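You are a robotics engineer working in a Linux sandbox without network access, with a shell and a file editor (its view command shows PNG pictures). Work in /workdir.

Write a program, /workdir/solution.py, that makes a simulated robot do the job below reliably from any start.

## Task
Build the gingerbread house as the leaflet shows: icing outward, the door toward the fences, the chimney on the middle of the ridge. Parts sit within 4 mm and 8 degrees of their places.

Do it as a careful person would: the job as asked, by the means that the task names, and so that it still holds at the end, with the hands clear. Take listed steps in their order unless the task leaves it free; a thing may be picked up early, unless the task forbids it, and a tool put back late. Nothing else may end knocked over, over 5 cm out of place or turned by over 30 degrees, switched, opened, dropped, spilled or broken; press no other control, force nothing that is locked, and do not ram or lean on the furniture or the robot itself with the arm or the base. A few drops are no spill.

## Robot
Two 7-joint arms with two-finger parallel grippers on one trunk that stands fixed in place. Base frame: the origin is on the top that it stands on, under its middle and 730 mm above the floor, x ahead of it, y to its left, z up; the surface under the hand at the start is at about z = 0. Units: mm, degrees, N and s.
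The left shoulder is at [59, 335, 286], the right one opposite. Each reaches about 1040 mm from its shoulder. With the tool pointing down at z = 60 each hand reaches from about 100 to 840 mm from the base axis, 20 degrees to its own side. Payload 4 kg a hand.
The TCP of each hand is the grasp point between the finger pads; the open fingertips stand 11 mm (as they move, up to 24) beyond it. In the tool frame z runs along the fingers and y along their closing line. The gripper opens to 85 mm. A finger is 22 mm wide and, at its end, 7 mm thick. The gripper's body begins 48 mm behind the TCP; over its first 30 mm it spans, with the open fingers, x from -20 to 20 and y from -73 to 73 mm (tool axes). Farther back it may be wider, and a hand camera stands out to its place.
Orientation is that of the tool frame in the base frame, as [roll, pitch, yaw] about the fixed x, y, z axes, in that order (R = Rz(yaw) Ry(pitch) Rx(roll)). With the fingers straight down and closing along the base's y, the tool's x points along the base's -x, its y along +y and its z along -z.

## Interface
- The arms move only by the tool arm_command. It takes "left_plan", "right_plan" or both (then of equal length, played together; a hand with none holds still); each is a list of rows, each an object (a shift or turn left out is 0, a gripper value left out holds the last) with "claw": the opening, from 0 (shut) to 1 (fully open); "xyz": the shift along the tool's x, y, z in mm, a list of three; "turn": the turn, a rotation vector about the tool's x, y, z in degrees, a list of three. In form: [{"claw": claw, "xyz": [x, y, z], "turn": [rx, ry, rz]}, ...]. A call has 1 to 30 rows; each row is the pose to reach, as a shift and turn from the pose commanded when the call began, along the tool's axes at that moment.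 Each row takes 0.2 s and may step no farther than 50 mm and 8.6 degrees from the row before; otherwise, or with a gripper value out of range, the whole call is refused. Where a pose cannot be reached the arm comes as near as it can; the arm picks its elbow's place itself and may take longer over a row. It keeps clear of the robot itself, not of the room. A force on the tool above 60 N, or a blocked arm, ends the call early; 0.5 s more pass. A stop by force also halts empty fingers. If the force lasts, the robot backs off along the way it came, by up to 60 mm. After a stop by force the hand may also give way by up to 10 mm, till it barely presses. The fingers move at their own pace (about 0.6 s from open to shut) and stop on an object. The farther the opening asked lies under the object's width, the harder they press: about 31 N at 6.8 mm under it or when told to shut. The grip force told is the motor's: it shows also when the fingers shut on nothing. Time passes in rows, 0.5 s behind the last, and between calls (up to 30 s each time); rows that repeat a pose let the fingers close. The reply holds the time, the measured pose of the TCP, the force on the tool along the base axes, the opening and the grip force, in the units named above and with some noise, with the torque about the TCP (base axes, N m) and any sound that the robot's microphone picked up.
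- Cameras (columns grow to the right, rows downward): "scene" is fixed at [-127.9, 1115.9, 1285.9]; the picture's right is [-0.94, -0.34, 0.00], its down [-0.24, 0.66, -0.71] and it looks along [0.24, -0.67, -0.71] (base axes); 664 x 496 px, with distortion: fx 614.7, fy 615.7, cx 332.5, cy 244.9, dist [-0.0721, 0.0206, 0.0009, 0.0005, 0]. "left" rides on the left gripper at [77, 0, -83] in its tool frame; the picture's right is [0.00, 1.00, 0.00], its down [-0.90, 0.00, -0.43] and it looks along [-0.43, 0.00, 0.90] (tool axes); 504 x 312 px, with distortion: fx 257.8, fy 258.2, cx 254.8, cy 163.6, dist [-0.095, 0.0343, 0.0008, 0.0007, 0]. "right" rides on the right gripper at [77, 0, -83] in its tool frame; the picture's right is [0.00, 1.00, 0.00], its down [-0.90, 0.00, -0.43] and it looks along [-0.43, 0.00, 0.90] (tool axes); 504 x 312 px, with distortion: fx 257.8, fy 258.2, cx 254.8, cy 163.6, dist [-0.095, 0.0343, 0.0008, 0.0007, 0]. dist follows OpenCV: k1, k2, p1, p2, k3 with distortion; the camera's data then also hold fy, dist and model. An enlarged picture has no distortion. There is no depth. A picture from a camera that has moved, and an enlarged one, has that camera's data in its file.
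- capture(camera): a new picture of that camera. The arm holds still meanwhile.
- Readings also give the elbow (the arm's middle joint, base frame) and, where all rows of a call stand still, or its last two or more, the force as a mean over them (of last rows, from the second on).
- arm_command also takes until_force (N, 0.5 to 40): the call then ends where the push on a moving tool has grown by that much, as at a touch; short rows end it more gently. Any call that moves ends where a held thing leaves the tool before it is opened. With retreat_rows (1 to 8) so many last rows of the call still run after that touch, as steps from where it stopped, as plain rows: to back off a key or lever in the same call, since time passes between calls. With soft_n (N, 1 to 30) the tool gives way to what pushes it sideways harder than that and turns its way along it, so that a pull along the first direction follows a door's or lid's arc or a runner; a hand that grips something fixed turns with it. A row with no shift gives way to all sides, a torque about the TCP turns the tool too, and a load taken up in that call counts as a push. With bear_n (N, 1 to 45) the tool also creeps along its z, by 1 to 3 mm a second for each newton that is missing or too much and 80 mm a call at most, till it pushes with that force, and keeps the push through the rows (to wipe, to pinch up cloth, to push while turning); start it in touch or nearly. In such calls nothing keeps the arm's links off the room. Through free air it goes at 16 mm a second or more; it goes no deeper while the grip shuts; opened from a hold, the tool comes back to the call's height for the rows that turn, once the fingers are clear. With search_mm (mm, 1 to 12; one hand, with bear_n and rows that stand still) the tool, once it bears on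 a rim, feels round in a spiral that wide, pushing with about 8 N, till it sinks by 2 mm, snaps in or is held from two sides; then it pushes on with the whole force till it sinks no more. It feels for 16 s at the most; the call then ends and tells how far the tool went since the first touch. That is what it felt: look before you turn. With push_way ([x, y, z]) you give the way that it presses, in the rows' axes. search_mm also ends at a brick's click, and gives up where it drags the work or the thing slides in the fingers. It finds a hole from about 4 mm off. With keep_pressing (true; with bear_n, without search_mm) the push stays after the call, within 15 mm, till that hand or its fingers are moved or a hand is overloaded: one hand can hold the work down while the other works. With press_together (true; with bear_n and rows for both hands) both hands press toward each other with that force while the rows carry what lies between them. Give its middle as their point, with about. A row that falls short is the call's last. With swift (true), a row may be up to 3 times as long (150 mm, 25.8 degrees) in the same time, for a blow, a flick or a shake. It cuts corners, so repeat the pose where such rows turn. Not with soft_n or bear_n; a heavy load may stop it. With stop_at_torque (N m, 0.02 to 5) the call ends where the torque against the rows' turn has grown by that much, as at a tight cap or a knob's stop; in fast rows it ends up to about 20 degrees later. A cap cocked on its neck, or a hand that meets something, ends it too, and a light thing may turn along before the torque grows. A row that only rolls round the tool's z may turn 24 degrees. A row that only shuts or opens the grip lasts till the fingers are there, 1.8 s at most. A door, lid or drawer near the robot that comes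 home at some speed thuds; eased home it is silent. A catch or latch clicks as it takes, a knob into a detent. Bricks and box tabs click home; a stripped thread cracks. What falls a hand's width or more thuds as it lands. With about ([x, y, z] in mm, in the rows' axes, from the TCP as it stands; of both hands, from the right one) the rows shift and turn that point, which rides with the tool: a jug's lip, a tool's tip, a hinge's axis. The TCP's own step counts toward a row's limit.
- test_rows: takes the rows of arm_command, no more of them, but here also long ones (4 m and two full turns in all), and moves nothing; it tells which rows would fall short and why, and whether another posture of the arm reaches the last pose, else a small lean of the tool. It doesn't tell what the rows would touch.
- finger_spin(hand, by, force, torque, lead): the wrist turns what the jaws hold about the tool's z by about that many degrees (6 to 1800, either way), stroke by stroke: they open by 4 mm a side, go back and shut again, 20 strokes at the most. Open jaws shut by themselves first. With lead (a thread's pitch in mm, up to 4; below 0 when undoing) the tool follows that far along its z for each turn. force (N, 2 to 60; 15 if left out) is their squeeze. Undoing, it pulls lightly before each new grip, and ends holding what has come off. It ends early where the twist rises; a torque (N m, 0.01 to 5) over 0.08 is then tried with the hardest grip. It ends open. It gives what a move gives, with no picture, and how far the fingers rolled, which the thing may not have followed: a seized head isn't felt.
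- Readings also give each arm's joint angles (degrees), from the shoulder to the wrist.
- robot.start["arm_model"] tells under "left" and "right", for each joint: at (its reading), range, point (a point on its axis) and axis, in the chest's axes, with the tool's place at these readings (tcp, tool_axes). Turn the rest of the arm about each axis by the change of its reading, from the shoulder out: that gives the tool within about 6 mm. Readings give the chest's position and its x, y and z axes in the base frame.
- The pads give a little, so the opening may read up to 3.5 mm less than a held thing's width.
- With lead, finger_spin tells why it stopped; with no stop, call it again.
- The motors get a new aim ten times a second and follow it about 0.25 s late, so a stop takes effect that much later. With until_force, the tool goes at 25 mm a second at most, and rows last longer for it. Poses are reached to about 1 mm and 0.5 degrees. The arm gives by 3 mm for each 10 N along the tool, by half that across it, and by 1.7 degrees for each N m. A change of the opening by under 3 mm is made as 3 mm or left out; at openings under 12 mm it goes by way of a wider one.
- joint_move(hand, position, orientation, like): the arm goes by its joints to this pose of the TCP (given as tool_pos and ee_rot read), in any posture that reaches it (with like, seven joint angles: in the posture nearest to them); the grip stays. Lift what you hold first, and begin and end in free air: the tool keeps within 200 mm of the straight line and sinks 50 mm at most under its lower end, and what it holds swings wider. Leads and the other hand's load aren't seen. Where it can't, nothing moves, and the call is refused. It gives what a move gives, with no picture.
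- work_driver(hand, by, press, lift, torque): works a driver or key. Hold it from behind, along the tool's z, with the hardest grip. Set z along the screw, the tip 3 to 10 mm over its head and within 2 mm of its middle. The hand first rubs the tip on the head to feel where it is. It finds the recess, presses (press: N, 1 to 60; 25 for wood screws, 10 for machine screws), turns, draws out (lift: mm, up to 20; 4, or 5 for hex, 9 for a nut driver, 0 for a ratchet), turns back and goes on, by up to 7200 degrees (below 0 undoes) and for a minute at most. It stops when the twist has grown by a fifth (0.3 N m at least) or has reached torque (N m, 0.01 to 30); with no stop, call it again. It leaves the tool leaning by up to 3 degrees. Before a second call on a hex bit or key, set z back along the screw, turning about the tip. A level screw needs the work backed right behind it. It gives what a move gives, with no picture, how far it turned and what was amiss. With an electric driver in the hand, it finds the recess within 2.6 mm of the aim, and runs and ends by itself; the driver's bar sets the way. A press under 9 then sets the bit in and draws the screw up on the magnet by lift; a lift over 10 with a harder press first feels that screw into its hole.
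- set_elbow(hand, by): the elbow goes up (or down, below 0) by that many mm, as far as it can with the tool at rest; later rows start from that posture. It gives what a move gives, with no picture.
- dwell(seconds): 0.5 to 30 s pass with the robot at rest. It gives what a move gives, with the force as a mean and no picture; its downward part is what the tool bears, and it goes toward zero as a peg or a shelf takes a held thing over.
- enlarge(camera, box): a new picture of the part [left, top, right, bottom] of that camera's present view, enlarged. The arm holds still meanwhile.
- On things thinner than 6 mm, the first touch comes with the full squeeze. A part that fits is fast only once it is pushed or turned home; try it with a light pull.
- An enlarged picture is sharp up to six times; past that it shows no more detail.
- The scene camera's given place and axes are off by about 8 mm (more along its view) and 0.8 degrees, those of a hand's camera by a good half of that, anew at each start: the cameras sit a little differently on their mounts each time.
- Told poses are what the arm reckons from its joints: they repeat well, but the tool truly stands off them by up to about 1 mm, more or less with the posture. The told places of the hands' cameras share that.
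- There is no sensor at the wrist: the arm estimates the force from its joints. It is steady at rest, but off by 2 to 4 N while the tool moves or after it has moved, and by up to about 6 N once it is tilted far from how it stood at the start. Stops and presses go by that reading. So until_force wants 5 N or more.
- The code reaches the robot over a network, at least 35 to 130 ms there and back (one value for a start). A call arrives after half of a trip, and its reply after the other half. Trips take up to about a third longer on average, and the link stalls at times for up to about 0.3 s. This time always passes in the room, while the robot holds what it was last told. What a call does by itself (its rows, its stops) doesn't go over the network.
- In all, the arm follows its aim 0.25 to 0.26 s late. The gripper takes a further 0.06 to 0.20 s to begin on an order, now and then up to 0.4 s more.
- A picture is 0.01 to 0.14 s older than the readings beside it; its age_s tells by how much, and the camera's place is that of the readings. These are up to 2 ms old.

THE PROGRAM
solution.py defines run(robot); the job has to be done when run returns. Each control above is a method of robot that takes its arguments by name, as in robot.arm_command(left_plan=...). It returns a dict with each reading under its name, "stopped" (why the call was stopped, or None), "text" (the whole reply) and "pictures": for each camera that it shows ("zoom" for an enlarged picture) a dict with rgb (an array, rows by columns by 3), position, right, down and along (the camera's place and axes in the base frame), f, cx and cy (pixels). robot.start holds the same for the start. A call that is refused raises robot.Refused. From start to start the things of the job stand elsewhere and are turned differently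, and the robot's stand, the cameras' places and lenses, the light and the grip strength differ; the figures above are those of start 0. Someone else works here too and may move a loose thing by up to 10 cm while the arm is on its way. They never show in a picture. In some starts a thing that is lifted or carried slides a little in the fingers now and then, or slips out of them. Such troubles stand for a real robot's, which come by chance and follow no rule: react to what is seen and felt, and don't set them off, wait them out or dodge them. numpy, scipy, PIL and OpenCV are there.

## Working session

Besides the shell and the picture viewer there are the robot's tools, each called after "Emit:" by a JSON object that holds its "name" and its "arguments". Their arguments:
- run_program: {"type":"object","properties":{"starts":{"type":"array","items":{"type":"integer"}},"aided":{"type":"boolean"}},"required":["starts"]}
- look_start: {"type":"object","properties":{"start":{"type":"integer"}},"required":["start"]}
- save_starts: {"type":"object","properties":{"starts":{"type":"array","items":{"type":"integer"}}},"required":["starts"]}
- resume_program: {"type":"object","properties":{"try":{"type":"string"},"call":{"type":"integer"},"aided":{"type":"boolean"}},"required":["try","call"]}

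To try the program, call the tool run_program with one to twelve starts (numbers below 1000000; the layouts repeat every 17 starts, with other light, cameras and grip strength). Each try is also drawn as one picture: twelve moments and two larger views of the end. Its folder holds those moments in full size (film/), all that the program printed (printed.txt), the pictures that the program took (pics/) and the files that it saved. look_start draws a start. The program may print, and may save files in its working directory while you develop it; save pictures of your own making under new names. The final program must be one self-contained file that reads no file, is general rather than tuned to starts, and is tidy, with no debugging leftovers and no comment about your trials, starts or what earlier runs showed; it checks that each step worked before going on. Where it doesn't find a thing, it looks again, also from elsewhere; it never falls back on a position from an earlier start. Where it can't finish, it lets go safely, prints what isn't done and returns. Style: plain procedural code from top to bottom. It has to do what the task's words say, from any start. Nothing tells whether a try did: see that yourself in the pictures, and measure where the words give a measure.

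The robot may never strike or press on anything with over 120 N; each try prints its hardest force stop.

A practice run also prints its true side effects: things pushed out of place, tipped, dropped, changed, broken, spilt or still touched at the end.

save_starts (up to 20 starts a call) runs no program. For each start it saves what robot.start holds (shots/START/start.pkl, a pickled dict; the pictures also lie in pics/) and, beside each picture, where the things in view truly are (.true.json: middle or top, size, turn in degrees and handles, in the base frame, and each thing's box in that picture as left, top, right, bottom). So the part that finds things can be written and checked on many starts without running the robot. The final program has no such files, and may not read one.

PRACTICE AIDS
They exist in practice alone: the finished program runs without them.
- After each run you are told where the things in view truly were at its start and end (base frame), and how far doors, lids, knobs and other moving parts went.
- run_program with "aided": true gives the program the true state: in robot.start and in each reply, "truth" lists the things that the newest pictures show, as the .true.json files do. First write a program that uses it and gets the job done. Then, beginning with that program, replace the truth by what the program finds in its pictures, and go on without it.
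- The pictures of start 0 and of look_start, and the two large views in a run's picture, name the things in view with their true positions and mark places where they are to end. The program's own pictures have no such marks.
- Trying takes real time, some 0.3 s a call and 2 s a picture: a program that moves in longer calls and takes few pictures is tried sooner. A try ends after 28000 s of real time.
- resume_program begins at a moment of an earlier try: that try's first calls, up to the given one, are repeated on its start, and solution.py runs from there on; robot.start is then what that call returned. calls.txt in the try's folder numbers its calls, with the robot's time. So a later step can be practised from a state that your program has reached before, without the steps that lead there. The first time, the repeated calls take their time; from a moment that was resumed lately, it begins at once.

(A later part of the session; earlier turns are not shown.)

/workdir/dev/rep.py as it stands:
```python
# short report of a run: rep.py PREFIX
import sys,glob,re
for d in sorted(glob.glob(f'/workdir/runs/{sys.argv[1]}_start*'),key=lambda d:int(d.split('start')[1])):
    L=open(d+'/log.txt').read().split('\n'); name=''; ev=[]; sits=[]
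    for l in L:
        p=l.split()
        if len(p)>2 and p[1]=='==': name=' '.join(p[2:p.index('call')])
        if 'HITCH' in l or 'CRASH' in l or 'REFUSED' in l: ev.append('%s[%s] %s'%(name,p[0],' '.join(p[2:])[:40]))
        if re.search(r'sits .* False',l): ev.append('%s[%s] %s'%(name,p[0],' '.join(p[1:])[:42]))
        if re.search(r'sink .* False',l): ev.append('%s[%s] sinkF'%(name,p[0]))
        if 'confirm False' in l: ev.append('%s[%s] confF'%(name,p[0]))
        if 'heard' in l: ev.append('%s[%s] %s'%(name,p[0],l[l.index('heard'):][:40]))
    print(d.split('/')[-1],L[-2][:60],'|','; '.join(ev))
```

Emit:
{"name": "run_program", "arguments": {"starts": [97,121,73,90,107,169,170,180,182,184,188,194], "aided": true}}

```text
start 97: the program ran to its end; ended at 874 s after 537 calls; force stops 0; side effects: none; picture: runs/028_start97/film.png
truly, at the start (base frame, mm): door gable middle [470.0, 240.0, 76.0], turned -90.0 degrees; window gable middle [472.0, -300.0, 76.0], turned -90.0 degrees; gingerbread wall middle [412.0, 230.0, 49.0], turned -90.0 degrees; gingerbread wall middle [412.0, -290.0, 49.0], turned -90.0 degrees; gingerbread fir middle [357.0, 290.0, 53.0], turned -90.0 degrees; gingerbread fir middle [357.0, -350.0, 53.0], turned -90.0 degrees; gingerbread fence middle [357.0, 180.0, 32.0], turned -90.0 degrees; gingerbread fence middle [357.0, -240.0, 32.0], turned -90.0 degrees; gingerbread roof middle [248.0, 216.0, 25.0], turned 74.0 degrees; gingerbread roof middle [232.0, -312.0, 25.0], turned -88.0 degrees; gingerbread chimney middle [429.0, 323.0, 36.0], turned -132.0 degrees; red t-shirt middle [669.0, -317.0, 31.0], its own corners (two of the hem, then the upper outer ends) [[646.0, -346.0, 1.0], [654.0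, -283.0, 1.0], [645.0, -230.0, 1.0], [707.0, -356.0, 1.0]], the middle of its top edge [681.0, -295.0, 58.0], 20% lying open; gingerbread leaflet middle [666.0, 17.0, 133.0], turned -91.0 degrees; slotted base middle [332.0, -30.0, 23.0], turned -90.0 degrees; pastry board middle [357.0, -30.0, 13.0], turned -90.0 degrees; folded blue t-shirt middle [658.0, -566.0, 31.0], turned -91.0 degrees
truly, at the end (base frame, mm): door gable middle [315.0, -29.0, 84.0], turned -90.0 degrees; window gable middle [417.0, -30.0, 84.0], turned 90.0 degrees; gingerbread wall middle [367.0, 26.0, 57.0], turned 180.0 degrees; gingerbread wall middle [367.0, -86.0, 57.0], turned 0.0 degrees; gingerbread fir middle [282.0, 68.0, 61.0], turned -90.0 degrees; gingerbread fir middle [282.0, -128.0, 61.0], turned -90.0 degrees; gingerbread fence middle [245.0, 25.0, 40.0], turned -90.0 degrees; gingerbread fence middle [245.0, -84.0, 40.0], turned -90.0 degrees; gingerbread roof middle [367.0, 15.0, 127.0], turned 90.0 degrees; gingerbread roof middle [367.0, -74.0, 127.0], turned -90.0 degrees; gingerbread chimney middle [368.0, -30.0, 170.0], turned -90.0 degrees; candy lamp middle [279.0, 10.0, 58.0], turned 31.0 degrees; spider plant middle [590.0, 636.0, 376.0], turned -90.0 degrees
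truly, parts that move: top right linen drawer slides from 0 (shut) to 304 (open) mm: 0 at the start, 0 to 0 on the way, 0 at the end; high right linen drawer slides from 0 (shut) to 304 (open) mm: 0 at the start, 0 to 0 on the way, 0 at the end
The house is built.

start 121: the program ran to its end; ended at 887 s after 528 calls; force stops 0; side effects: none; picture: runs/028_start121/film.png
truly, at the start (base frame, mm): door gable middle [470.0, 240.0, 76.0], turned -90.0 degrees; window gable middle [472.0, -300.0, 76.0], turned -90.0 degrees; gingerbread wall middle [412.0, 230.0, 49.0], turned -90.0 degrees; gingerbread wall middle [412.0, -290.0, 49.0], turned -90.0 degrees; gingerbread fir middle [357.0, 290.0, 53.0], turned -90.0 degrees; gingerbread fir middle [357.0, -350.0, 53.0], turned -90.0 degrees; gingerbread fence middle [357.0, 180.0, 32.0], turned -90.0 degrees; gingerbread fence middle [357.0, -240.0, 32.0], turned -90.0 degrees; gingerbread roof middle [260.0, 171.0, 25.0], turned -81.0 degrees; gingerbread roof middle [202.0, -254.0, 24.0], turned 135.0 degrees; gingerbread chimney middle [375.0, 356.0, 36.0], turned -31.0 degrees; slotted base middle [332.0, -30.0, 23.0], turned -90.0 degrees; pastry board middle [357.0, -30.0, 13.0], turned -90.0 degrees; gingerbread leaflet middle [654.0, 13.0, 133.0], turned -94.0 degrees; red t-shirt middle [669.0, -317.0, 31.0], its own corners (two of the hem, then the upper outer ends) [[646.0, -346.0, 1.0], [654.0, -282.0, 1.0], [645.0, -230.0, 1.0], [707.0, -356.0, 1.0]], the middle of its top edge [681.0, -295.0, 58.0], 20% lying open
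truly, at the end (base frame, mm): door gable middle [315.0, -30.0, 84.0], turned -90.0 degrees; window gable middle [417.0, -29.0, 84.0], turned 90.0 degrees; gingerbread wall middle [367.0, 26.0, 57.0], turned -180.0 degrees; gingerbread wall middle [367.0, -87.0, 57.0], turned 0.0 degrees; gingerbread fir middle [282.0, 68.0, 61.0], turned -90.0 degrees; gingerbread fir middle [282.0, -128.0, 61.0], turned -91.0 degrees; gingerbread fence middle [245.0, 25.0, 40.0], turned -90.0 degrees; gingerbread fence middle [245.0, -85.0, 40.0], turned -90.0 degrees; gingerbread roof middle [367.0, 14.0, 127.0], turned -89.0 degrees; gingerbread roof middle [366.0, -74.0, 127.0], turned 91.0 degrees; gingerbread chimney middle [368.0, -30.0, 170.0], turned -89.0 degrees; candy lamp middle [279.0, 10.0, 58.0], turned 32.0 degrees; spider plant middle [590.0, 636.0, 376.0], turned -90.0 degrees
truly, parts that move: top right linen drawer slides from 0 (shut) to 304 (open) mm: 0 at the start, 0 to 0 on the way, 0 at the end; high right linen drawer slides from 0 (shut) to 304 (open) mm: 0 at the start, 0 to 0 on the way, 0 at the end
The house is built.

start 73: the program ran to its end; ended at 528 s after 316 calls; force stops 0; side effects: none; picture: runs/028_start73/film.png
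truly, at the start (base frame, mm): door gable middle [420.0, 240.0, 76.0], turned -90.0 degrees; window gable middle [422.0, -300.0, 76.0], turned -90.0 degrees; gingerbread wall middle [362.0, 230.0, 49.0], turned -90.0 degrees; gingerbread wall middle [362.0, -290.0, 49.0], turned -90.0 degrees; gingerbread fir middle [307.0, 290.0, 53.0], turned -90.0 degrees; gingerbread fir middle [307.0, -350.0, 53.0], turned -90.0 degrees; gingerbread fence middle [307.0, 180.0, 32.0], turned -90.0 degrees; gingerbread fence middle [307.0, -240.0, 32.0], turned -90.0 degrees; gingerbread roof middle [162.0, 184.0, 25.0], turned 9.0 degrees; gingerbread roof middle [217.0, -265.0, 25.0], turned 0.0 degrees; gingerbread chimney middle [132.0, 284.0, 17.0], turned -135.0 degrees; candy lamp middle [217.0, -385.0, 50.0], turned -90.0 degrees; gingerbread leaflet middle [596.0, 60.0, 133.0], turned -91.0 degrees; red t-shirt middle [619.0, -317.0, 31.0], its own corners (two of the hem, then the upper outer ends) [[596.0, -346.0, 1.0], [604.0, -283.0, 1.0], [595.0, -230.0, 1.0], [657.0, -356.0, 1.0]], the middle of its top edge [631.0, -295.0, 58.0], 20% lying open; slotted base middle [282.0, -30.0, 23.0], turned -90.0 degrees; pastry board middle [307.0, -30.0, 13.0], turned -90.0 degrees
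truly, at the end (base frame, mm): door gable middle [266.0, -31.0, 84.0], turned -90.0 degrees; window gable middle [367.0, -29.0, 84.0], turned 90.0 degrees; gingerbread wall middle [317.0, 26.0, 57.0], turned 180.0 degrees; gingerbread fir middle [307.0, -350.0, 53.0], turned -90.0 degrees; gingerbread fence middle [307.0, 180.0, 32.0], turned -90.0 degrees; gingerbread fence middle [307.0, -240.0, 32.0], turned -90.0 degrees; gingerbread roof middle [317.0, 14.0, 127.0], turned -89.0 degrees; gingerbread roof middle [317.0, -74.0, 127.0], turned 91.0 degrees; gingerbread chimney middle [132.0, 284.0, 17.0], turned -135.0 degrees; candy lamp middle [217.0, -385.0, 50.0], turned -90.0 degrees
chimney: there is no room to take it
chimney: there is no room to take it
chimney: there is no room to take it
chimney: there is no room to take it
chimney: there is no room to take it
chimney: there is no room to take it
chimney: there is no room to take it
chimney: there is no room to take it
giving up at the chimney
Not done: chimney, left fir, right fir, lamp, left fence, right fence

start 90: the program ran to its end; ended at 939 s after 541 calls; force stops 0; side effects: none; picture: runs/028_start90/film.png
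truly, at the start (base frame, mm): door gable middle [420.0, 240.0, 76.0], turned -90.0 degrees; window gable middle [422.0, -300.0, 76.0], turned -90.0 degrees; gingerbread wall middle [362.0, 230.0, 49.0], turned -90.0 degrees; gingerbread wall middle [362.0, -290.0, 49.0], turned -90.0 degrees; gingerbread fir middle [307.0, 290.0, 53.0], turned -90.0 degrees; gingerbread fir middle [307.0, -350.0, 53.0], turned -90.0 degrees; gingerbread fence middle [307.0, 180.0, 32.0], turned -90.0 degrees; gingerbread fence middle [307.0, -240.0, 32.0], turned -90.0 degrees; gingerbread roof middle [162.0, 184.0, 25.0], turned 9.0 degrees; gingerbread roof middle [217.0, -265.0, 25.0], turned 0.0 degrees; gingerbread chimney middle [132.0, 284.0, 17.0], turned -135.0 degrees; candy lamp middle [217.0, -385.0, 50.0], turned -90.0 degrees; gingerbread leaflet middle [596.0, 60.0, 133.0], turned -91.0 degrees; slotted base middle [282.0, -30.0, 23.0], turned -90.0 degrees; pastry board middle [307.0, -30.0, 13.0], turned -90.0 degrees; red t-shirt middle [619.0, -317.0, 31.0], its own corners (two of the hem, then the upper outer ends) [[596.0, -346.0, 1.0], [604.0, -283.0, 1.0], [595.0, -230.0, 1.0], [657.0, -356.0, 1.0]], the middle of its top edge [631.0, -295.0, 58.0], 20% lying open
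truly, at the end (base frame, mm): door gable middle [265.0, -30.0, 84.0], turned -90.0 degrees; window gable middle [367.0, -30.0, 84.0], turned 90.0 degrees; gingerbread wall middle [318.0, 26.0, 57.0], turned 180.0 degrees; gingerbread wall middle [317.0, -87.0, 57.0], turned 0.0 degrees; gingerbread fir middle [232.0, 68.0, 61.0], turned -90.0 degrees; gingerbread fir middle [232.0, -127.0, 61.0], turned 90.0 degrees; gingerbread fence middle [195.0, 25.0, 40.0], turned -90.0 degrees; gingerbread fence middle [195.0, -85.0, 40.0], turned 91.0 degrees; gingerbread roof middle [317.0, 14.0, 127.0], turned -90.0 degrees; gingerbread roof middle [317.0, -74.0, 127.0], turned 90.0 degrees; gingerbread chimney middle [317.0, -30.0, 170.0], turned 90.0 degrees; candy lamp middle [229.0, 10.0, 58.0], turned 59.0 degrees
truly, parts that move: top right linen drawer slides from 0 (shut) to 304 (open) mm: 0 at the start, 0 to 0 on the way, 0 at the end
The house is built.

start 107: the program ran to its end; ended at 989 s after 572 calls; force stops 0; side effects: none; picture: runs/028_start107/film.png
truly, at the start (base frame, mm): door gable middle [420.0, 240.0, 76.0], turned -90.0 degrees; window gable middle [422.0, -300.0, 76.0], turned -90.0 degrees; gingerbread wall middle [362.0, 230.0, 49.0], turned -90.0 degrees; gingerbread wall middle [362.0, -290.0, 49.0], turned -90.0 degrees; gingerbread fir middle [307.0, 290.0, 53.0], turned -90.0 degrees; gingerbread fir middle [307.0, -350.0, 53.0], turned -90.0 degrees; gingerbread fence middle [307.0, 180.0, 32.0], turned -90.0 degrees; gingerbread fence middle [307.0, -240.0, 32.0], turned -90.0 degrees; gingerbread roof middle [162.0, 184.0, 25.0], turned 9.0 degrees; gingerbread roof middle [217.0, -265.0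, 25.0], turned 0.0 degrees; gingerbread chimney middle [131.0, 284.0, 17.0], turned -135.0 degrees; candy lamp middle [217.0, -385.0, 50.0], turned -90.0 degrees; red t-shirt middle [619.0, -317.0, 31.0], its own corners (two of the hem, then the upper outer ends) [[596.0, -346.0, 1.0], [604.0, -282.0, 1.0], [595.0, -230.0, 1.0], [657.0, -356.0, 1.0]], the middle of its top edge [631.0, -295.0, 58.0], 20% lying open; gingerbread leaflet middle [596.0, 60.0, 133.0], turned -91.0 degrees; slotted base middle [282.0, -30.0, 23.0], turned -90.0 degrees; pastry board middle [307.0, -30.0, 13.0], turned -90.0 degrees
truly, at the end (base frame, mm): door gable middle [265.0, -30.0, 84.0], turned -90.0 degrees; window gable middle [367.0, -30.0, 84.0], turned 90.0 degrees; gingerbread wall middle [317.0, 26.0, 57.0], turned 180.0 degrees; gingerbread wall middle [317.0, -86.0, 57.0], turned 0.0 degrees; gingerbread fir middle [232.0, 68.0, 61.0], turned -90.0 degrees; gingerbread fir middle [232.0, -129.0, 61.0], turned -90.0 degrees; gingerbread fence middle [195.0, -85.0, 40.0], turned -90.0 degrees; gingerbread roof middle [318.0, 14.0, 127.0], turned -90.0 degrees; gingerbread roof middle [317.0, -74.0, 127.0], turned 90.0 degrees; gingerbread chimney middle [316.0, -30.0, 170.0], turned 90.0 degrees; spider plant middle [540.0, 636.0, 376.0], turned -90.0 degrees
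chimney: there is no way to set it down
The house is built.

start 169: the program ran to its end; ended at 607 s after 353 calls; force stops 0; side effects: none; picture: runs/028_start169/film.png
truly, at the start (base frame, mm): door gable middle [470.0, 290.0, 76.0], turned -90.0 degrees; window gable middle [472.0, -250.0, 76.0], turned -90.0 degrees; gingerbread wall middle [412.0, 280.0, 49.0], turned -90.0 degrees; gingerbread wall middle [412.0, -240.0, 49.0], turned -90.0 degrees; gingerbread fir middle [357.0, 340.0, 53.0], turned -90.0 degrees; gingerbread fir middle [357.0, -300.0, 53.0], turned -90.0 degrees; gingerbread fence middle [357.0, 230.0, 32.0], turned -90.0 degrees; gingerbread fence middle [357.0, -190.0, 32.0], turned -90.0 degrees; gingerbread roof middle [237.0, 287.0, 25.0], turned 40.0 degrees; gingerbread roof middle [204.0, -209.0, 24.0], turned 168.0 degrees; gingerbread chimney middle [185.0, 427.0, 17.0], turned 155.0 degrees; candy lamp middle [267.0, -335.0, 50.0], turned -90.0 degrees; gingerbread leaflet middle [642.0, 61.0, 133.0], turned -81.0 degrees; slotted base middle [332.0, 20.0, 23.0], turned -90.0 degrees; pastry board middle [357.0, 20.0, 13.0], turned -90.0 degrees; red t-shirt middle [669.0, -267.0, 31.0], its own corners (two of the hem, then the upper outer ends) [[646.0, -296.0, 1.0], [654.0, -232.0, 1.0], [645.0, -180.0, 1.0], [707.0, -306.0, 1.0]], the middle of its top edge [681.0, -245.0, 58.0], 20% lying open
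truly, at the end (base frame, mm): door gable middle [315.0, 19.0, 84.0], turned -90.0 degrees; window gable middle [417.0, 20.0, 84.0], turned 90.0 degrees; gingerbread wall middle [367.0, -36.0, 57.0], turned 0.0 degrees; gingerbread fir middle [357.0, 340.0, 53.0], turned -90.0 degrees; gingerbread fir middle [357.0, -300.0, 53.0], turned -90.0 degrees; gingerbread fence middle [357.0, 230.0, 32.0], turned -90.0 degrees; gingerbread fence middle [357.0, -190.0, 32.0], turned -90.0 degrees; gingerbread roof middle [367.0, 64.0, 127.0], turned 90.0 degrees; gingerbread roof middle [366.0, -24.0, 127.0], turned 90.0 degrees; gingerbread chimney middle [56.0, -97.0, 14.0], turned -3.0 degrees; candy lamp middle [267.0, -335.0, 50.0], turned -90.0 degrees; spider plant middle [590.0, 686.0, 376.0], turned -90.0 degrees
truly, parts that move: top right linen drawer slides from 0 (shut) to 304 (open) mm: 0 at the start, 0 to 0 on the way, 0 at the end
left roof: it slipped out of the fingers
chimney: it cannot be made out in the fingers
chimney: it cannot be made out in the fingers
chimney: there is no room to set it down
chimney: it cannot be made out in the fingers
chimney: there is no room to set it down
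chimney: it cannot be made out in the fingers
chimney: there is no room to set it down
chimney: it cannot be made out in the fingers
giving up at the chimney
Not done: chimney, left fir, right fir, lamp, left fence, right fence

start 170: the program ran to its end; ended at 911 s after 537 calls; force stops 0; side effects: none; picture: runs/028_start170/film.png
truly, at the start (base frame, mm): door gable middle [470.0, 240.0, 76.0], turned -90.0 degrees; window gable middle [472.0, -300.0, 76.0], turned -90.0 degrees; gingerbread wall middle [412.0, 230.0, 49.0], turned -90.0 degrees; gingerbread wall middle [412.0, -290.0, 49.0], turned -90.0 degrees; gingerbread fir middle [357.0, 290.0, 53.0], turned -90.0 degrees; gingerbread fir middle [357.0, -350.0, 53.0], turned -90.0 degrees; gingerbread fence middle [357.0, 180.0, 32.0], turned -90.0 degrees; gingerbread fence middle [357.0, -240.0, 32.0], turned -90.0 degrees; gingerbread roof middle [220.0, 216.0, 25.0], turned 135.0 degrees; gingerbread roof middle [220.0, -282.0, 25.0], turned -8.0 degrees; gingerbread chimney middle [181.0, 346.0, 17.0], turned 172.0 degrees; candy lamp middle [267.0, -385.0, 50.0], turned -90.0 degrees; gingerbread leaflet middle [640.0, 44.0, 133.0], turned -97.0 degrees; red t-shirt middle [669.0, -317.0, 31.0], its own corners (two of the hem, then the upper outer ends) [[646.0, -346.0, 1.0], [654.0, -283.0, 1.0], [645.0, -230.0, 1.0], [707.0, -356.0, 1.0]], the middle of its top edge [681.0, -295.0, 58.0], 20% lying open; slotted base middle [332.0, -30.0, 23.0], turned -90.0 degrees; pastry board middle [357.0, -30.0, 13.0], turned -90.0 degrees
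truly, at the end (base frame, mm): door gable middle [315.0, -30.0, 84.0], turned -90.0 degrees; window gable middle [417.0, -31.0, 84.0], turned 90.0 degrees; gingerbread wall middle [367.0, -87.0, 57.0], turned 0.0 degrees; gingerbread fir middle [282.0, 69.0, 61.0], turned -91.0 degrees; gingerbread fir middle [282.0, -128.0, 61.0], turned -90.0 degrees; gingerbread fence middle [245.0, 25.0, 40.0], turned -90.0 degrees; gingerbread fence middle [245.0, -84.0, 40.0], turned -90.0 degrees; gingerbread roof middle [368.0, 14.0, 127.0], turned 89.0 degrees; gingerbread roof middle [368.0, -74.0, 127.0], turned -91.0 degrees; gingerbread chimney middle [367.0, -30.0, 170.0], turned 89.0 degrees; candy lamp middle [279.0, 10.0, 58.0], turned 29.0 degrees; spider plant middle [590.0, 636.0, 376.0], turned -90.0 degrees
truly, parts that move: top right linen drawer slides from 0 (shut) to 304 (open) mm: 0 at the start, 0 to 0 on the way, 0 at the end
The house is built.

start 180: the program ran to its end; ended at 976 s after 564 calls; force stops 0; side effects: none; picture: runs/028_start180/film.png
truly, at the start (base frame, mm): door gable middle [470.0, 240.0, 76.0], turned -90.0 degrees; window gable middle [472.0, -300.0, 76.0], turned -90.0 degrees; gingerbread wall middle [412.0, 230.0, 49.0], turned -90.0 degrees; gingerbread wall middle [412.0, -290.0, 49.0], turned -90.0 degrees; gingerbread fir middle [357.0, 290.0, 53.0], turned -90.0 degrees; gingerbread fir middle [357.0, -350.0, 53.0], turned -90.0 degrees; gingerbread fence middle [357.0, 180.0, 32.0], turned -90.0 degrees; gingerbread fence middle [357.0, -240.0, 32.0], turned -90.0 degrees; gingerbread roof middle [197.0, 199.0, 23.0], turned -123.0 degrees; gingerbread roof middle [198.0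, -254.0, 23.0], turned -22.0 degrees; gingerbread chimney middle [172.0, 368.0, 17.0], turned -20.0 degrees; candy lamp middle [267.0, -385.0, 50.0], turned -90.0 degrees; slotted base middle [332.0, -30.0, 23.0], turned -90.0 degrees; gingerbread leaflet middle [654.0, 37.0, 133.0], turned -93.0 degrees; pastry board middle [357.0, -30.0, 13.0], turned -90.0 degrees; red t-shirt middle [669.0, -317.0, 31.0], its own corners (two of the hem, then the upper outer ends) [[646.0, -346.0, 1.0], [654.0, -283.0, 1.0], [645.0, -230.0, 1.0], [707.0, -356.0, 1.0]], the middle of its top edge [681.0, -295.0, 58.0], 20% lying open
truly, at the end (base frame, mm): door gable middle [315.0, -30.0, 84.0], turned -90.0 degrees; window gable middle [417.0, -30.0, 84.0], turned 90.0 degrees; gingerbread wall middle [367.0, -87.0, 57.0], turned 0.0 degrees; gingerbread fir middle [282.0, 69.0, 61.0], turned -90.0 degrees; gingerbread fir middle [282.0, -128.0, 61.0], turned -90.0 degrees; gingerbread fence middle [245.0, 25.0, 40.0], turned -90.0 degrees; gingerbread fence middle [245.0, -85.0, 40.0], turned -90.0 degrees; gingerbread roof middle [367.0, 14.0, 127.0], turned -90.0 degrees; gingerbread roof middle [368.0, -74.0, 127.0], turned 90.0 degrees; gingerbread chimney middle [367.0, -30.0, 170.0], turned -90.0 degrees; candy lamp middle [279.0, 10.0, 58.0], turned 31.0 degrees; spider plant middle [590.0, 636.0, 376.0], turned -90.0 degrees
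truly, parts that move: top right linen drawer slides from 0 (shut) to 304 (open) mm: 0 at the start, 0 to 0 on the way, 0 at the end
left roof: it has been moved
The house is built.

start 182: the program ran to its end; ended at 907 s after 526 calls; force stops 0; side effects: none; picture: runs/028_start182/film.png
truly, at the start (base frame, mm): door gable middle [470.0, 240.0, 76.0], turned -90.0 degrees; window gable middle [472.0, -300.0, 76.0], turned -90.0 degrees; gingerbread wall middle [412.0, 230.0, 49.0], turned -90.0 degrees; gingerbread wall middle [412.0, -290.0, 49.0], turned -90.0 degrees; gingerbread fir middle [357.0, 290.0, 53.0], turned -90.0 degrees; gingerbread fir middle [357.0, -350.0, 53.0], turned -90.0 degrees; gingerbread fence middle [357.0, 180.0, 32.0], turned -90.0 degrees; gingerbread fence middle [357.0, -240.0, 32.0], turned -90.0 degrees; gingerbread roof middle [248.0, 216.0, 25.0], turned 74.0 degrees; gingerbread roof middle [232.0, -312.0, 25.0], turned -88.0 degrees; gingerbread chimney middle [429.0, 323.0, 36.0], turned -132.0 degrees; candy lamp middle [267.0, -385.0, 50.0], turned -90.0 degrees; gingerbread leaflet middle [666.0, 17.0, 133.0], turned -91.0 degrees; slotted base middle [332.0, -30.0, 23.0], turned -90.0 degrees; red t-shirt middle [669.0, -317.0, 31.0], its own corners (two of the hem, then the upper outer ends) [[646.0, -346.0, 1.0], [654.0, -282.0, 1.0], [645.0, -230.0, 1.0], [707.0, -356.0, 1.0]], the middle of its top edge [681.0, -295.0, 58.0], 20% lying open; pastry board middle [357.0, -30.0, 13.0], turned -90.0 degrees
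truly, at the end (base frame, mm): door gable middle [315.0, -30.0, 84.0], turned -90.0 degrees; window gable middle [417.0, -30.0, 84.0], turned 90.0 degrees; gingerbread wall middle [368.0, 26.0, 57.0], turned 180.0 degrees; gingerbread wall middle [367.0, -86.0, 57.0], turned 0.0 degrees; gingerbread fir middle [282.0, 68.0, 61.0], turned -90.0 degrees; gingerbread fir middle [282.0, -128.0, 61.0], turned -90.0 degrees; gingerbread fence middle [245.0, 25.0, 40.0], turned -90.0 degrees; gingerbread fence middle [245.0, -85.0, 40.0], turned -90.0 degrees; gingerbread roof middle [367.0, 14.0, 127.0], turned 90.0 degrees; gingerbread roof middle [367.0, -74.0, 127.0], turned -90.0 degrees; gingerbread chimney middle [368.0, -30.0, 170.0], turned -90.0 degrees; candy lamp middle [279.0, 10.0, 58.0], turned 31.0 degrees
truly, parts that move: top right linen drawer slides from 0 (shut) to 304 (open) mm: 0 at the start, 0 to 0 on the way, 0 at the end
The house is built.

start 184: the program ran to its end; ended at 838 s after 518 calls; force stops 0; side effects: none; picture: runs/028_start184/film.png
truly, at the start (base frame, mm): door gable middle [420.0, 290.0, 76.0], turned -90.0 degrees; window gable middle [422.0, -250.0, 76.0], turned -90.0 degrees; gingerbread wall middle [362.0, 280.0, 49.0], turned -90.0 degrees; gingerbread wall middle [362.0, -240.0, 49.0], turned -90.0 degrees; gingerbread fir middle [307.0, 340.0, 53.0], turned -90.0 degrees; gingerbread fir middle [307.0, -300.0, 53.0], turned -90.0 degrees; gingerbread fence middle [307.0, 230.0, 32.0], turned -90.0 degrees; gingerbread fence middle [307.0, -190.0, 32.0], turned -90.0 degrees; gingerbread roof middle [221.0, 323.0, 25.0], turned -172.0 degrees; gingerbread roof middle [201.0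, -249.0, 25.0], turned 106.0 degrees; gingerbread chimney middle [368.0, 409.0, 36.0], turned -64.0 degrees; gingerbread leaflet middle [580.0, 10.0, 133.0], turned -88.0 degrees; red t-shirt middle [619.0, -267.0, 31.0], its own corners (two of the hem, then the upper outer ends) [[596.0, -296.0, 1.0], [604.0, -232.0, 1.0], [595.0, -180.0, 4.0], [657.0, -306.0, 1.0]], the middle of its top edge [631.0, -246.0, 58.0], 19% lying open; slotted base middle [282.0, 20.0, 23.0], turned -90.0 degrees; pastry board middle [307.0, 20.0, 13.0], turned -90.0 degrees
truly, at the end (base frame, mm): door gable middle [265.0, 20.0, 84.0], turned -90.0 degrees; window gable middle [367.0, 20.0, 84.0], turned 90.0 degrees; gingerbread wall middle [318.0, 76.0, 57.0], turned 180.0 degrees; gingerbread wall middle [318.0, -36.0, 57.0], turned 0.0 degrees; gingerbread fir middle [232.0, 118.0, 61.0], turned -89.0 degrees; gingerbread fir middle [232.0, -78.0, 61.0], turned -90.0 degrees; gingerbread fence middle [195.0, 75.0, 40.0], turned -90.0 degrees; gingerbread fence middle [195.0, -35.0, 40.0], turned -90.0 degrees; gingerbread roof middle [317.0, 64.0, 127.0], turned 90.0 degrees; gingerbread roof middle [317.0, -24.0, 127.0], turned 90.0 degrees; gingerbread chimney middle [317.0, 20.0, 170.0], turned -90.0 degrees; candy lamp middle [229.0, 60.0, 58.0], turned 92.0 degrees; spider plant middle [540.0, 686.0, 376.0], turned -90.0 degrees
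truly, parts that move: top right linen drawer slides from 0 (shut) to 304 (open) mm: 0 at the start, 0 to 0 on the way, 0 at the end; high right linen drawer slides from 0 (shut) to 304 (open) mm: 0 at the start, 0 to 0 on the way, 0 at the end
The house is built.

start 188: the program ran to its end; ended at 894 s after 528 calls; force stops 0; side effects: none; picture: runs/028_start188/film.png
truly, at the start (base frame, mm): door gable middle [470.0, 240.0, 76.0], turned -90.0 degrees; window gable middle [472.0, -300.0, 76.0], turned -90.0 degrees; gingerbread wall middle [412.0, 230.0, 49.0], turned -90.0 degrees; gingerbread wall middle [412.0, -290.0, 49.0], turned -90.0 degrees; gingerbread fir middle [357.0, 290.0, 53.0], turned -90.0 degrees; gingerbread fir middle [357.0, -350.0, 53.0], turned -90.0 degrees; gingerbread fence middle [357.0, 180.0, 32.0], turned -90.0 degrees; gingerbread fence middle [357.0, -240.0, 32.0], turned -90.0 degrees; gingerbread roof middle [260.0, 180.0, 25.0], turned 85.0 degrees; gingerbread roof middle [222.0, -282.0, 25.0], turned -125.0 degrees; gingerbread chimney middle [359.0, 350.0, 36.0], turned -33.0 degrees; candy lamp middle [267.0, -385.0, 50.0], turned -90.0 degrees; gingerbread leaflet middle [638.0, -24.0, 133.0], turned -85.0 degrees; slotted base middle [332.0, -30.0, 23.0], turned -90.0 degrees; pastry board middle [357.0, -30.0, 13.0], turned -90.0 degrees; red t-shirt middle [669.0, -317.0, 31.0], its own corners (two of the hem, then the upper outer ends) [[646.0, -346.0, 1.0], [654.0, -283.0, 1.0], [646.0, -230.0, 6.0], [707.0, -356.0, 1.0]], the middle of its top edge [681.0, -296.0, 58.0], 19% lying open
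truly, at the end (base frame, mm): door gable middle [315.0, -31.0, 84.0], turned -90.0 degrees; window gable middle [417.0, -30.0, 84.0], turned 90.0 degrees; gingerbread wall middle [367.0, 26.0, 57.0], turned 180.0 degrees; gingerbread wall middle [367.0, -86.0, 57.0], turned 0.0 degrees; gingerbread fir middle [282.0, 68.0, 61.0], turned -90.0 degrees; gingerbread fir middle [282.0, -128.0, 61.0], turned -90.0 degrees; gingerbread fence middle [245.0, 25.0, 40.0], turned -90.0 degrees; gingerbread fence middle [245.0, -84.0, 40.0], turned -90.0 degrees; gingerbread roof middle [366.0, 14.0, 127.0], turned 91.0 degrees; gingerbread roof middle [367.0, -74.0, 127.0], turned -89.0 degrees; gingerbread chimney middle [367.0, -30.0, 170.0], turned -89.0 degrees; candy lamp middle [279.0, 10.0, 58.0], turned 31.0 degrees; spider plant middle [590.0, 636.0, 376.0], turned -90.0 degrees
truly, parts that move: top right linen drawer slides from 0 (shut) to 304 (open) mm: 0 at the start, 0 to 0 on the way, 0 at the end
The house is built.

start 194: the program ran to its end; ended at 863 s after 525 calls; force stops 0; side effects: none; picture: runs/028_start194/film.png
truly, at the start (base frame, mm): door gable middle [470.0, 240.0, 76.0], turned -90.0 degrees; window gable middle [472.0, -300.0, 76.0], turned -90.0 degrees; gingerbread wall middle [412.0, 230.0, 49.0], turned -90.0 degrees; gingerbread wall middle [412.0, -290.0, 49.0], turned -90.0 degrees; gingerbread fir middle [357.0, 290.0, 53.0], turned -90.0 degrees; gingerbread fir middle [357.0, -350.0, 53.0], turned -90.0 degrees; gingerbread fence middle [357.0, 180.0, 32.0], turned -90.0 degrees; gingerbread fence middle [357.0, -240.0, 32.0], turned -90.0 degrees; gingerbread roof middle [214.0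, 216.0, 25.0], turned 130.0 degrees; gingerbread roof middle [246.0, -250.0, 25.0], turned 118.0 degrees; candy lamp middle [267.0, -385.0, 50.0], turned -90.0 degrees; slotted base middle [332.0, -30.0, 23.0], turned -90.0 degrees; pastry board middle [357.0, -30.0, 13.0], turned -90.0 degrees; gingerbread leaflet middle [661.0, -37.0, 133.0], turned -87.0 degrees; red t-shirt middle [669.0, -317.0, 31.0], its own corners (two of the hem, then the upper outer ends) [[646.0, -346.0, 1.0], [654.0, -283.0, 1.0], [645.0, -230.0, 4.0], [707.0, -356.0, 1.0]], the middle of its top edge [681.0, -296.0, 58.0], 19% lying open
truly, at the end (base frame, mm): door gable middle [315.0, -30.0, 84.0], turned -90.0 degrees; window gable middle [417.0, -30.0, 84.0], turned 90.0 degrees; gingerbread wall middle [368.0, -87.0, 57.0], turned 0.0 degrees; gingerbread fir middle [282.0, 68.0, 61.0], turned -91.0 degrees; gingerbread fir middle [282.0, -128.0, 61.0], turned -90.0 degrees; gingerbread fence middle [245.0, 25.0, 40.0], turned -90.0 degrees; gingerbread fence middle [245.0, -84.0, 40.0], turned -90.0 degrees; gingerbread roof middle [368.0, 14.0, 127.0], turned 90.0 degrees; gingerbread roof middle [366.0, -74.0, 127.0], turned 90.0 degrees; gingerbread chimney middle [367.0, -31.0, 170.0], turned 90.0 degrees
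truly, parts that move: top right linen drawer slides from 0 (shut) to 304 (open) mm: 0 at the start, 0 to 0 on the way, 0 at the end
The house is built.
```

```bash
cd /workdir && python3 dev/rep.py 028 | cut -c1-700; echo; awk '/== chimney/,0' runs/028_start169/log.txt | cut -c1-210 | head -60
```

```text
028_start73  528 END ['chimney', 'left fir', 'right fir', 'lamp', 'left  | chimney[478] there is no room to take it; chimney[484] there is no room to take it; chimney[491] there is no room to take it; chimney[497] there is no room to take it; chimney[504] there is no room to take it; chimney[510] there is no room to take it; chimney[517] there is no room to take it; chimney[523] there is no room to take it; chimney[523] giving up at the chimney
028_start90  939 END [] real 1569 | 
028_start97  874 END [] real 1467 | 
028_start107  989 END [] real 1643 | right wall[349] sinkF; right wall[354] sinkF; chimney[567] there is no way to set it down
028_start121  887 END [] real 1467 | 
028_start169  607 END ['chimney', 'left fir', 'right fir', 'lamp', 'left  | left roof[390] it slipped out of the fingers; chimney[560] heard: thud', 'stopped in row 2 (right h; chimney[566] it cannot be made out in the fingers; chimney[580] it cannot be made out in the fingers; chimney[580] there is no room to set it down; chimney[584] it cannot be made out in the fingers; chimney[584] there is no room to set it down; chimney[588] it cannot be made out in the fingers; chimney[588] there is no room to set it down; chimney[592] it cannot be made out in the fingers; chimney[592] giving up at the chimney; chimney[592] there is no room to set it down
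028_start170  911 END [] real 1467 | 
028_start180  976 END [] real 1587 | left roof[423] it has been moved
028_start182  907 END [] real 1472 | 
028_start184  838 END [] real 1409 | 
028_start188  894 END [] real 1459 | 
028_start194  863 END [] real 1439 | 

 492 == chimney call 294 real 813
 510   confirm True v[124, 125] n1 sure 0.91 moved [ 0.9  0.5 -1.8 -0.7 -0.6 -0.9] true [185, 427, 17] yaw 155 tilt 88 err [ 0.1  0.1 -0.2]
 510   grip left w 26.0 lean 120 yaw -25
 529   still True v126 [-0.2 -0.1  0.   0.   0.3  0.1] true [185, 427, 17] yaw 155 tilt 88 err [ 0.1  0.2 -0.3]
 534   still True v127 [ 0.   0.1  0.1  0.5 -0.   0.1] true [185, 427, 17] yaw 155 tilt 88 err [ 0.1  0.2 -0.4]
 536   squeeze True 26.0 aside -0.0>-0.0 23.7:24.9/6.9
 538   HANDOVER chimney call 312
 549     held v[128, 129] n1 sure 0.88 moved [0.5 0.5 0.1 0.6 0.  0.1] | goal [-147.5   10.7  116.6   35.2   -8.5  -33.1] true [212, 18, 282] yaw -124 tilt 35 err [0.3 0.6 0. ]
 554     held v[130, 131] n1 sure 0.86 moved [ 0.1  1.  -1.4  1.   0.2  0.6] | goal [-146.5   11.9  116.1   36.1   -8.7  -32.3] true [212, 18, 282] yaw -124 tilt 35 err [ 1.1  1.4 -0.7]
 560   squeeze True 34.5 aside 0.1>0.2 32.2:33.9/7.2
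 560   #325 arm_command ['heard: thud', 'stopped in row 2 (right hand): the held thing left the tool; the commanded pose is now the measured one']
 566   HITCH it cannot be made out in the fingers
 566     held v[132, 133] n21 sure 0.34 moved [ 2.7  0.2  1.2 -0.1 -5.   0.1] | goal [-146.5   12.   116.1   36.2   -8.7  -32.3] true [56, -97, 14] yaw -3 tilt 88 err [157.1 116.4 267.3]
 580   HITCH it cannot be made out in the fingers
 580     held v[134, 135] n21 sure 0.23 moved [ 3.5  0.5 -2.7  0.2 -1.9 -0.3] | goal [-0.2 -0.  31.4  0.1  0.1  0.1] true [56, -97, 14] yaw -3 tilt 88 err [310.5 116.9 187.2]
 580   HITCH there is no room to set it down
 584   HITCH it cannot be made out in the fingers
 584     held v[136, 137] n21 sure 0.22 moved [ 3.1  0.7 -2.6  0.3 -1.6 -0.3] | goal [-0.2 -0.  31.4  0.1  0.1  0.1] true [56, -97, 14] yaw -3 tilt 88 err [310.5 116.9 187.2]
 584   HITCH there is no room to set it down
 588   HITCH it cannot be made out in the fingers
 588     held v[138, 139] n21 sure 0.23 moved [ 1.9  0.5 -2.8  0.1  0.1 -0.3] | goal [-0.2 -0.  31.4  0.1  0.1  0.1] true [56, -97, 14] yaw -3 tilt 88 err [310.5 116.9 187.2]
 588   HITCH there is no room to set it down
 592   HITCH it cannot be made out in the fingers
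 592     held v[140, 141] n21 sure 0.23 moved [ 2.5  0.5 -2.7  0.1 -1.  -0.2] | goal [-0.2 -0.  31.4  0.1  0.1  0.1] true [56, -97, 14] yaw -3 tilt 88 err [310.5 116.9 187.2]
 592   HITCH giving up at the chimney
 592   HITCH there is no room to set it down
 607 END ['chimney', 'left fir', 'right fir', 'lamp', 'left fence', 'right fence'] real 1020
```

```bash
cd /workdir && awk '/== chimney/,0' runs/028_start73/log.txt | cut -c1-210 | head -12; for s in 90 107 170 180; do echo; echo $s; awk '/== chimney/,/== left fir/' runs/028_start$s/log.txt | grep -v held | cut -c1-190 | head -30; done; cat dev/t.py
```

```text
 465 == chimney call 281 real 758
 478   confirm True v[118, 119] n1 sure 0.84 moved [ 0.9  0.3  0.4  0.1 -0.5  0.1] true [132, 284, 17] yaw -135 tilt 88 err [-0.3 -0.3 -1.4]
 478   HITCH there is no room to take it
 484   confirm True v[120, 121] n1 sure 0.85 moved [ 0.1  0.7 -0.5 -0.2  0.3 -0.1] true [132, 284, 17] yaw -135 tilt 88 err [-0.2 -0.2 -1.5]
 484   HITCH there is no room to take it
 491   confirm True v[122, 123] n1 sure 0.83 moved [ 1.   0.4  0.5  0.  -0.4  0.1] true [132, 284, 17] yaw -135 tilt 88 err [-0.5 -0.4 -1.5]
 491   HITCH there is no room to take it
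 497   confirm True v[124, 125] n1 sure 0.85 moved [-0.   0.6 -0.6 -0.5  0.5  0. ] true [132, 284, 17] yaw -135 tilt 88 err [-0.3 -0.3 -1.6]
 497   HITCH there is no room to take it
 504   confirm True v[126, 127] n1 sure 0.86 moved [ 1.2  0.4  0.4  0.2 -0.7  0. ] true [132, 284, 17] yaw -135 tilt 88 err [-0.2 -0.3 -1.4]
 504   HITCH there is no room to take it
 510   confirm True v[128, 129] n1 sure 0.84 moved [-0.1  0.5 -0.5 -0.4  0.5 -0.1] true [132, 284, 17] yaw -135 tilt 88 err [-0.4 -0.4 -1.5]

90
 478 == chimney call 274 real 772
 490   confirm True v[114, 115] n1 sure 0.89 moved [ 0.7  2.4  0.7  1.  -0.3 -0.4] true [132, 284, 17] yaw -135 tilt 88 err [-0.   0.2  0.5]
 490   grip right w 47 lean 90 yaw -46
 517   still True v116 [-0.2 -0.5  0.4 -0.4  0.4  0.1] true [132, 284, 17] yaw -135 tilt 88 err [-0.3 -0.   0.2]
 521   still True v117 [-0.1 -0.   0.1  0.1  0.   0.4] true [132, 284, 17] yaw -135 tilt 88 err [-0.4 -0.   0.1]
 524   squeeze True 47 aside -0.5>0.0 44.7:46.0/4.2
 525   HANDOVER chimney call 292
 556   squeeze True 34.5 aside 0.1>-0.8 32.2:34.4/5.1
 577   lined True [ 0.   0.4 -0.   0.2 -0.2 -0.2]
 579   sink chimney True [ 0.1  0.4 -0.   0.5 -0.1 -0.2] 4.5
 584   sits chimney True [0.8 0.9] v[130, 131] n1 sure 0.87 moved [-0.5 -0.  -1.1 -0.8  1.   0.4] true [317, -30, 170] yaw 90 tilt 0 err [ 0.1  0.8 -0.4]
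 584 == left fir call 327 real 985

107
 520 == chimney call 311 real 845
 533   confirm True v[136, 137] n1 sure 0.81 moved [-0.   0.   0.1 -0.1 -0.2 -0.1] true [131, 284, 17] yaw -135 tilt 88 err [ 0.7  0.2 -0.7]
 533   grip right w 47 lean 90 yaw -46
 560   still True v138 [ 0.3  0.5  0.3  0.2 -0.6 -0.3] true [131, 284, 17] yaw -135 tilt 88 err [ 0.5 -0.  -0.2]
 563   still True v139 [ 0.   0.3  0.   0.2 -0.1 -0.1] true [131, 284, 17] yaw -135 tilt 88 err [ 0.5 -0.1 -0.1]
 565   squeeze True 47 aside 0.3>1.1 44.7:46.5/4.6
 567   HANDOVER chimney call 327
 567   HITCH there is no way to set it down
 567   HANDOVER chimney call 327
 609   squeeze True 28.5 aside 0.1>-0.2 26.2:28.4/4.0
 635   lined True [-0.1 -0.4 -0.2  0.   0.1  0.2]
 636   sink chimney True [-0.1  0.2  0.4  0.3 -0.  -0.1] 4.7
 642   sits chimney True [0.7 0.9] v[156, 157] n1 sure 0.87 moved [-0.5 -0.8 -1.4 -0.9  0.2  0.8] true [316, -30, 170] yaw 90 tilt 0 err [ 0.4  0.  -0.2]
 642 == left fir call 369 real 1087

170
 484 == chimney call 281 real 736
 501   confirm True v[116, 117] n1 sure 0.89 moved [-0.4 -0.1 -2.  -1.3  1.   0.2] true [181, 346, 17] yaw 172 tilt 88 err [ 0.4  0.3 -0.9]
 501   grip right w 26.0 lean 90 yaw -8
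 531   still True v118 [ 0.5  0.5  0.2  0.6 -0.6 -0.4] true [181, 346, 17] yaw 172 tilt 88 err [ 0.2  0.2 -0.6]
 534   still True v119 [ 0.1  0.5  0.2  1.  -0.2  0.1] true [181, 346, 17] yaw 172 tilt 88 err [ 0.   0.2 -0.6]
 535   squeeze True 26.0 aside 0.2>-0.0 23.7:25.2/4.5
 541   HANDOVER chimney call 298
 570   squeeze True 34.5 aside -0.0>-0.3 32.2:34.4/4.9
 588   lined True [ 0.1 -0.  -0.5  0.1 -0.2  0. ]
 589   sink chimney True [ 0.2 -0.3 -1.   0.1 -0.5  0. ] 4.3
 594   sits chimney True [0.5 1.1] v[132, 133] n1 sure 0.86 moved [ 0.   0.8  0.2  0.5  0.6 -0.9] true [368, -30, 170] yaw 89 tilt 0 err [-0.4  0.1 -0.4]
 594 == left fir call 334 real 939

180
 536 == chimney call 298 real 851
 549   confirm True v[121, 122] n1 sure 0.88 moved [ 0.1  1.1 -0.6  0.2 -0.6 -0.1] true [172, 368, 17] yaw -20 tilt 88 err [ 0.2 -0.2 -1.4]
 549   grip left w 26.0 lean 120 yaw -20
 562   still True v123 [ 0.1  0.1 -0.1  0.  -0.  -0.1] true [172, 368, 17] yaw -20 tilt 88 err [ 0.2 -0.3 -1.3]
 566   still True v124 [-0.   0.1 -0.  -0.   0.1  0.1] true [172, 368, 17] yaw -20 tilt 88 err [ 0.2 -0.4 -1.2]
 567   squeeze True 26.0 aside 0.1>-0.1 23.7:25.2/3.8
 569   HANDOVER chimney call 315
 604   squeeze True 34.5 aside -0.4>-0.6 32.2:34.0/4.1
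 630   lined True [-0.2  0.2 -1.1  0.7  0.   0.1]
 632   sink chimney True [-0.   0.3  0.2  0.9 -0.   0.1] 2.6
 637   sits chimney True [0.4 0.9] v[137, 138] n1 sure 0.80 moved [ 0.  -0.4 -1.2 -1.   0.1  0.8] true [367, -30, 170] yaw -89 tilt 0 err [-0.2 -0.3 -1. ]
 637 == left fir call 356 real 1046
import sys, pickle, time
src=''.join(open('/workdir/dev/'+f).read() for f in ('a_head.py','b_model.py','c_see.py','d_arm.py','e_move.py','f_find.py','g_build.py'))
exec(compile(src,'sol','exec'))
np.set_printoptions(precision=2,suppress=True,linewidth=180)
def reset():
    S['mount']={h:np.zeros(6) for h in SIDE}; S['balance']={h:np.ones(3,np.float32) for h in SIDE}
def views_of(s):
    V=pickle.load(open(f'/workdir/runs/008_start{s}/views.pkl','rb')); out=[]
    for x in V:
        S['reading']=x['reading']; v=make_view(x['pic'],x['hand'],np.vstack([arm_balls(h) for h in SIDE]+[STAND])); v['tag']=x['tag']; v['truth']=x['truth']; v['zoom']='dist' not in x['pic']; out.append(v)
    return out
KIND={'door gable':'door gable','window gable':'window gable','gingerbread wall':'wall','gingerbread fir':'fir','gingerbread fence':'fence','gingerbread roof':'roof','gingerbread chimney':'chimney','candy lamp':'lamp','slotted base':'base'}
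def true_parts(views):
    out={}
    for v in views:
        for t in v['truth']:
            k=KIND.get(t['name'])
            if k: out[(k,tuple(t['centre']))]=t
    res=[]
    for (k,c),t in out.items():
        if k=='base': T=shift(c[0],c[1],34)
        elif k in('roof','chimney'): T=shift(*c)@turn(z=t['yaw'])@(turn(z=90) if k=='chimney' else np.eye(4))@shift(*-MODELS[k]['mid'])
        else: T=shift(c[0]+(2 if k=='door gable' else 0),c[1],12)
        res.append((k,T,t))
    return res
def draw(view,items,solids=[],crop=None,found=True):
    im=view['image'][...,::-1].copy(); pts=[]
    z=1
    for kind,T in items:
        rows=match(kind,T,view,solids,1.5)
        if not len(rows): continue
        px=project(view['K'],view['camera'],put(T,rows[:,:3]))[0]; e=misses(rows,T,view['K'],view['camera']); pts.append(np.c_[px,e,rows[:,7]])
    if not pts: return im if not crop else np.zeros((crop,crop,3),np.uint8)
    pts=np.vstack(pts); o=np.zeros(2)
    if crop:
        c=(pts[:,:2].max(0)+pts[:,:2].min(0))/2; h=np.ptp(pts[:,:2],axis=0).max()/2*1.15+10; z=crop/2/h; o=c-h
        im=cv2.warpAffine(im,np.array([[z,0,-o[0]*z],[0,z,-o[1]*z]]),(crop,crop),flags=cv2.INTER_CUBIC)
    for u,w,e,s in pts:
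        col=(255,0,255) if s<.1 else (0,255,0) if abs(e)<.5 else (255,255,0) if e>0 else (255,0,0)
        cv2.circle(im,(int((u-o[0])*z*16),int((w-o[1])*z*16)),20,col,-1,cv2.LINE_AA,4)
    return im
def sheet(ims,cols,name='/tmp/m.png'):
    ims=list(ims)+[ims[0]*0]*(-len(ims)%cols)
    cv2.imwrite(name,np.vstack([np.hstack(ims[i:i+cols]) for i in range(0,len(ims),cols)]))
def prepared(s):
    reset(); V=views_of(s); P=true_parts(V); B=[T for k,T,t in P if k=='base'][0]
    for h in SIDE:
        vs=[v for v in V if v['hand']==h and v['tag'] in('over','cal')]
        white_balance(h,vs,B)
        b,sh=calibrate(h,vs,B)
        for v in V:
            if v['hand']==h: v['camera']=v['told']@step_of(S['mount'][h])
    return V,P,B
def rack(k,T):
    w={'door gable':60,'window gable':60,'wall':45,'fence':35,'fir':9,'lamp':5}[k]
    s=block(oblong(-10,10,-w-7,w+7),0,14,WHITE,0); return (s,T@s['at'])
def all_solids(P,skip=None):
    return [x for kk,TT,t in P if TT is not skip for x in solids_of(kk,TT)]+[rack(kk,TT) for kk,TT,t in P if kk not in('base','roof','chimney')]
def why(hand,q,riding,solids,robot):
    b=arm_at(hand,q,riding); G=[room_gap(b),solid_gap(b,solids),ball_gap(b,robot)]
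    return ' '.join('%s %.0f(#%d/%d at %s)'%(n,g.min(),g.argmin(),len(riding),b[g.argmin(),:3].round().astype(int).tolist()) for n,g in zip(('room','solid','robot'),G) if g.min()<28)
def why_route(hand,T):
    start,end=np.array(S['reading'][hand+'_joint angles']),joints_for(hand,T)
    scene=riding_on(hand),standing(S['held'].get(hand)),rest_of_robot(hand)
    print('route',hand,start.round(),end.round(),tool(hand)[:3,3],T[:3,3]); print(' first',why(hand,start,*scene),'| last',why(hand,end,*scene))
    first,last=gaps(hand,[start,end],*scene)
    for height in [0,*range(120,540,80)]:
        raised=[joints_for(hand,shift(z=height-P[2,3])@P) for P in (tool(hand),T) if P[2,3]<height-15]
        if any(q is None for q in raised): print('  ',height,'no ik'); continue
        stops=[start,*raised,end]
        path=np.vstack([np.linspace(a,b,int(np.abs(b-a).max()/2.5)+2) for a,b in zip(stops,stops[1:])])
        need=np.minimum(np.minimum(first+.6*np.abs(path-start).max(1),last+.6*np.abs(path-end).max(1))-4,25)
        g=gaps(hand,path,*scene)-need; i=g.argmin(); print('  ',height,'%d/%d need %.0f'%(i,len(path),need[i]),why(hand,path[i],*scene))
def load(run):
    D=[]
    with open(f'/workdir/runs/{run}/dump.pkl','rb') as f:
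        while True:
            try: D.append(pickle.load(f))
            except Exception: break
    return D
def get_views(D,pairs):
    raw={d['id']:d for d in D if d['tag']=='view'}; out=[]
    for i,cam in pairs:
        d=raw[i]; v=make_view({**d['pic'],'rgb':cv2.imdecode(d['pic']['rgb'],1)},d['hand'],d['balls'].astype(float)); v['id']=i; v['truth']=d['truth']
        if cam is not None: v['camera']=cam
        out.append(v)
    return out
def fit_of(D,vid):
    d=[d for d in D if d['tag']=='fit' and vid in [i for i,_ in d['views']]][-1]
    S.update(d['state']); V=get_views(D,d['views'])
    ps=[p for p in S['pieces'] if p['kind']==d['kind'] and p['T'] is not None]
    piece=min(ps,key=lambda p:np.linalg.norm(p['T'][:3,3]-d['starts'][0][:3,3])) if ps else None
    if piece and np.linalg.norm(piece['T'][:3,3]-d['starts'][0][:3,3])>30: piece=None
    return d,V,standing(piece)
def show(run,vids,size=480,cols=4,base=False):
    D=load(run); ims=[]
    for vid in vids:
        d,V,sol=fit_of(D,vid)
        for v in V:
            im=draw(v,[(d['kind'],d['T'])],sol,size); cv2.putText(im,'%d %s'%(v['id'],v['hand']),(3,14),0,.5,(0,255,0),1); ims.append(im)
    sheet(ims,cols)
```

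```bash
cd /workdir && sed -n 316,330p runs/028_start169/calls.txt | cut -c1-260; cat dev/show.py; python3 dev/show.py 028_start169 128 130 132; grep -h "slipped" runs/020_start169/log.txt runs/028_start169/log.txt
```

```text
316 548.7 s enlarge
317 548.7 s enlarge
318 550.3 s arm_command
319 554.0 s joint_move
320 554.0 s enlarge
321 554.1 s enlarge
322 555.1 s arm_command
323 558.8 s arm_command
324 560.0 s arm_command
325 561.8 s arm_command
326 563.0 s arm_command
327 565.6 s arm_command
328 565.8 s enlarge
329 565.9 s enlarge
330 571.4 s joint_move
exec(open('/workdir/dev/t.py').read())
show(sys.argv[1],[int(a) for a in sys.argv[2:]],size=380)
 282   HITCH it slipped out of the fingers
 390   HITCH it slipped out of the fingers
```

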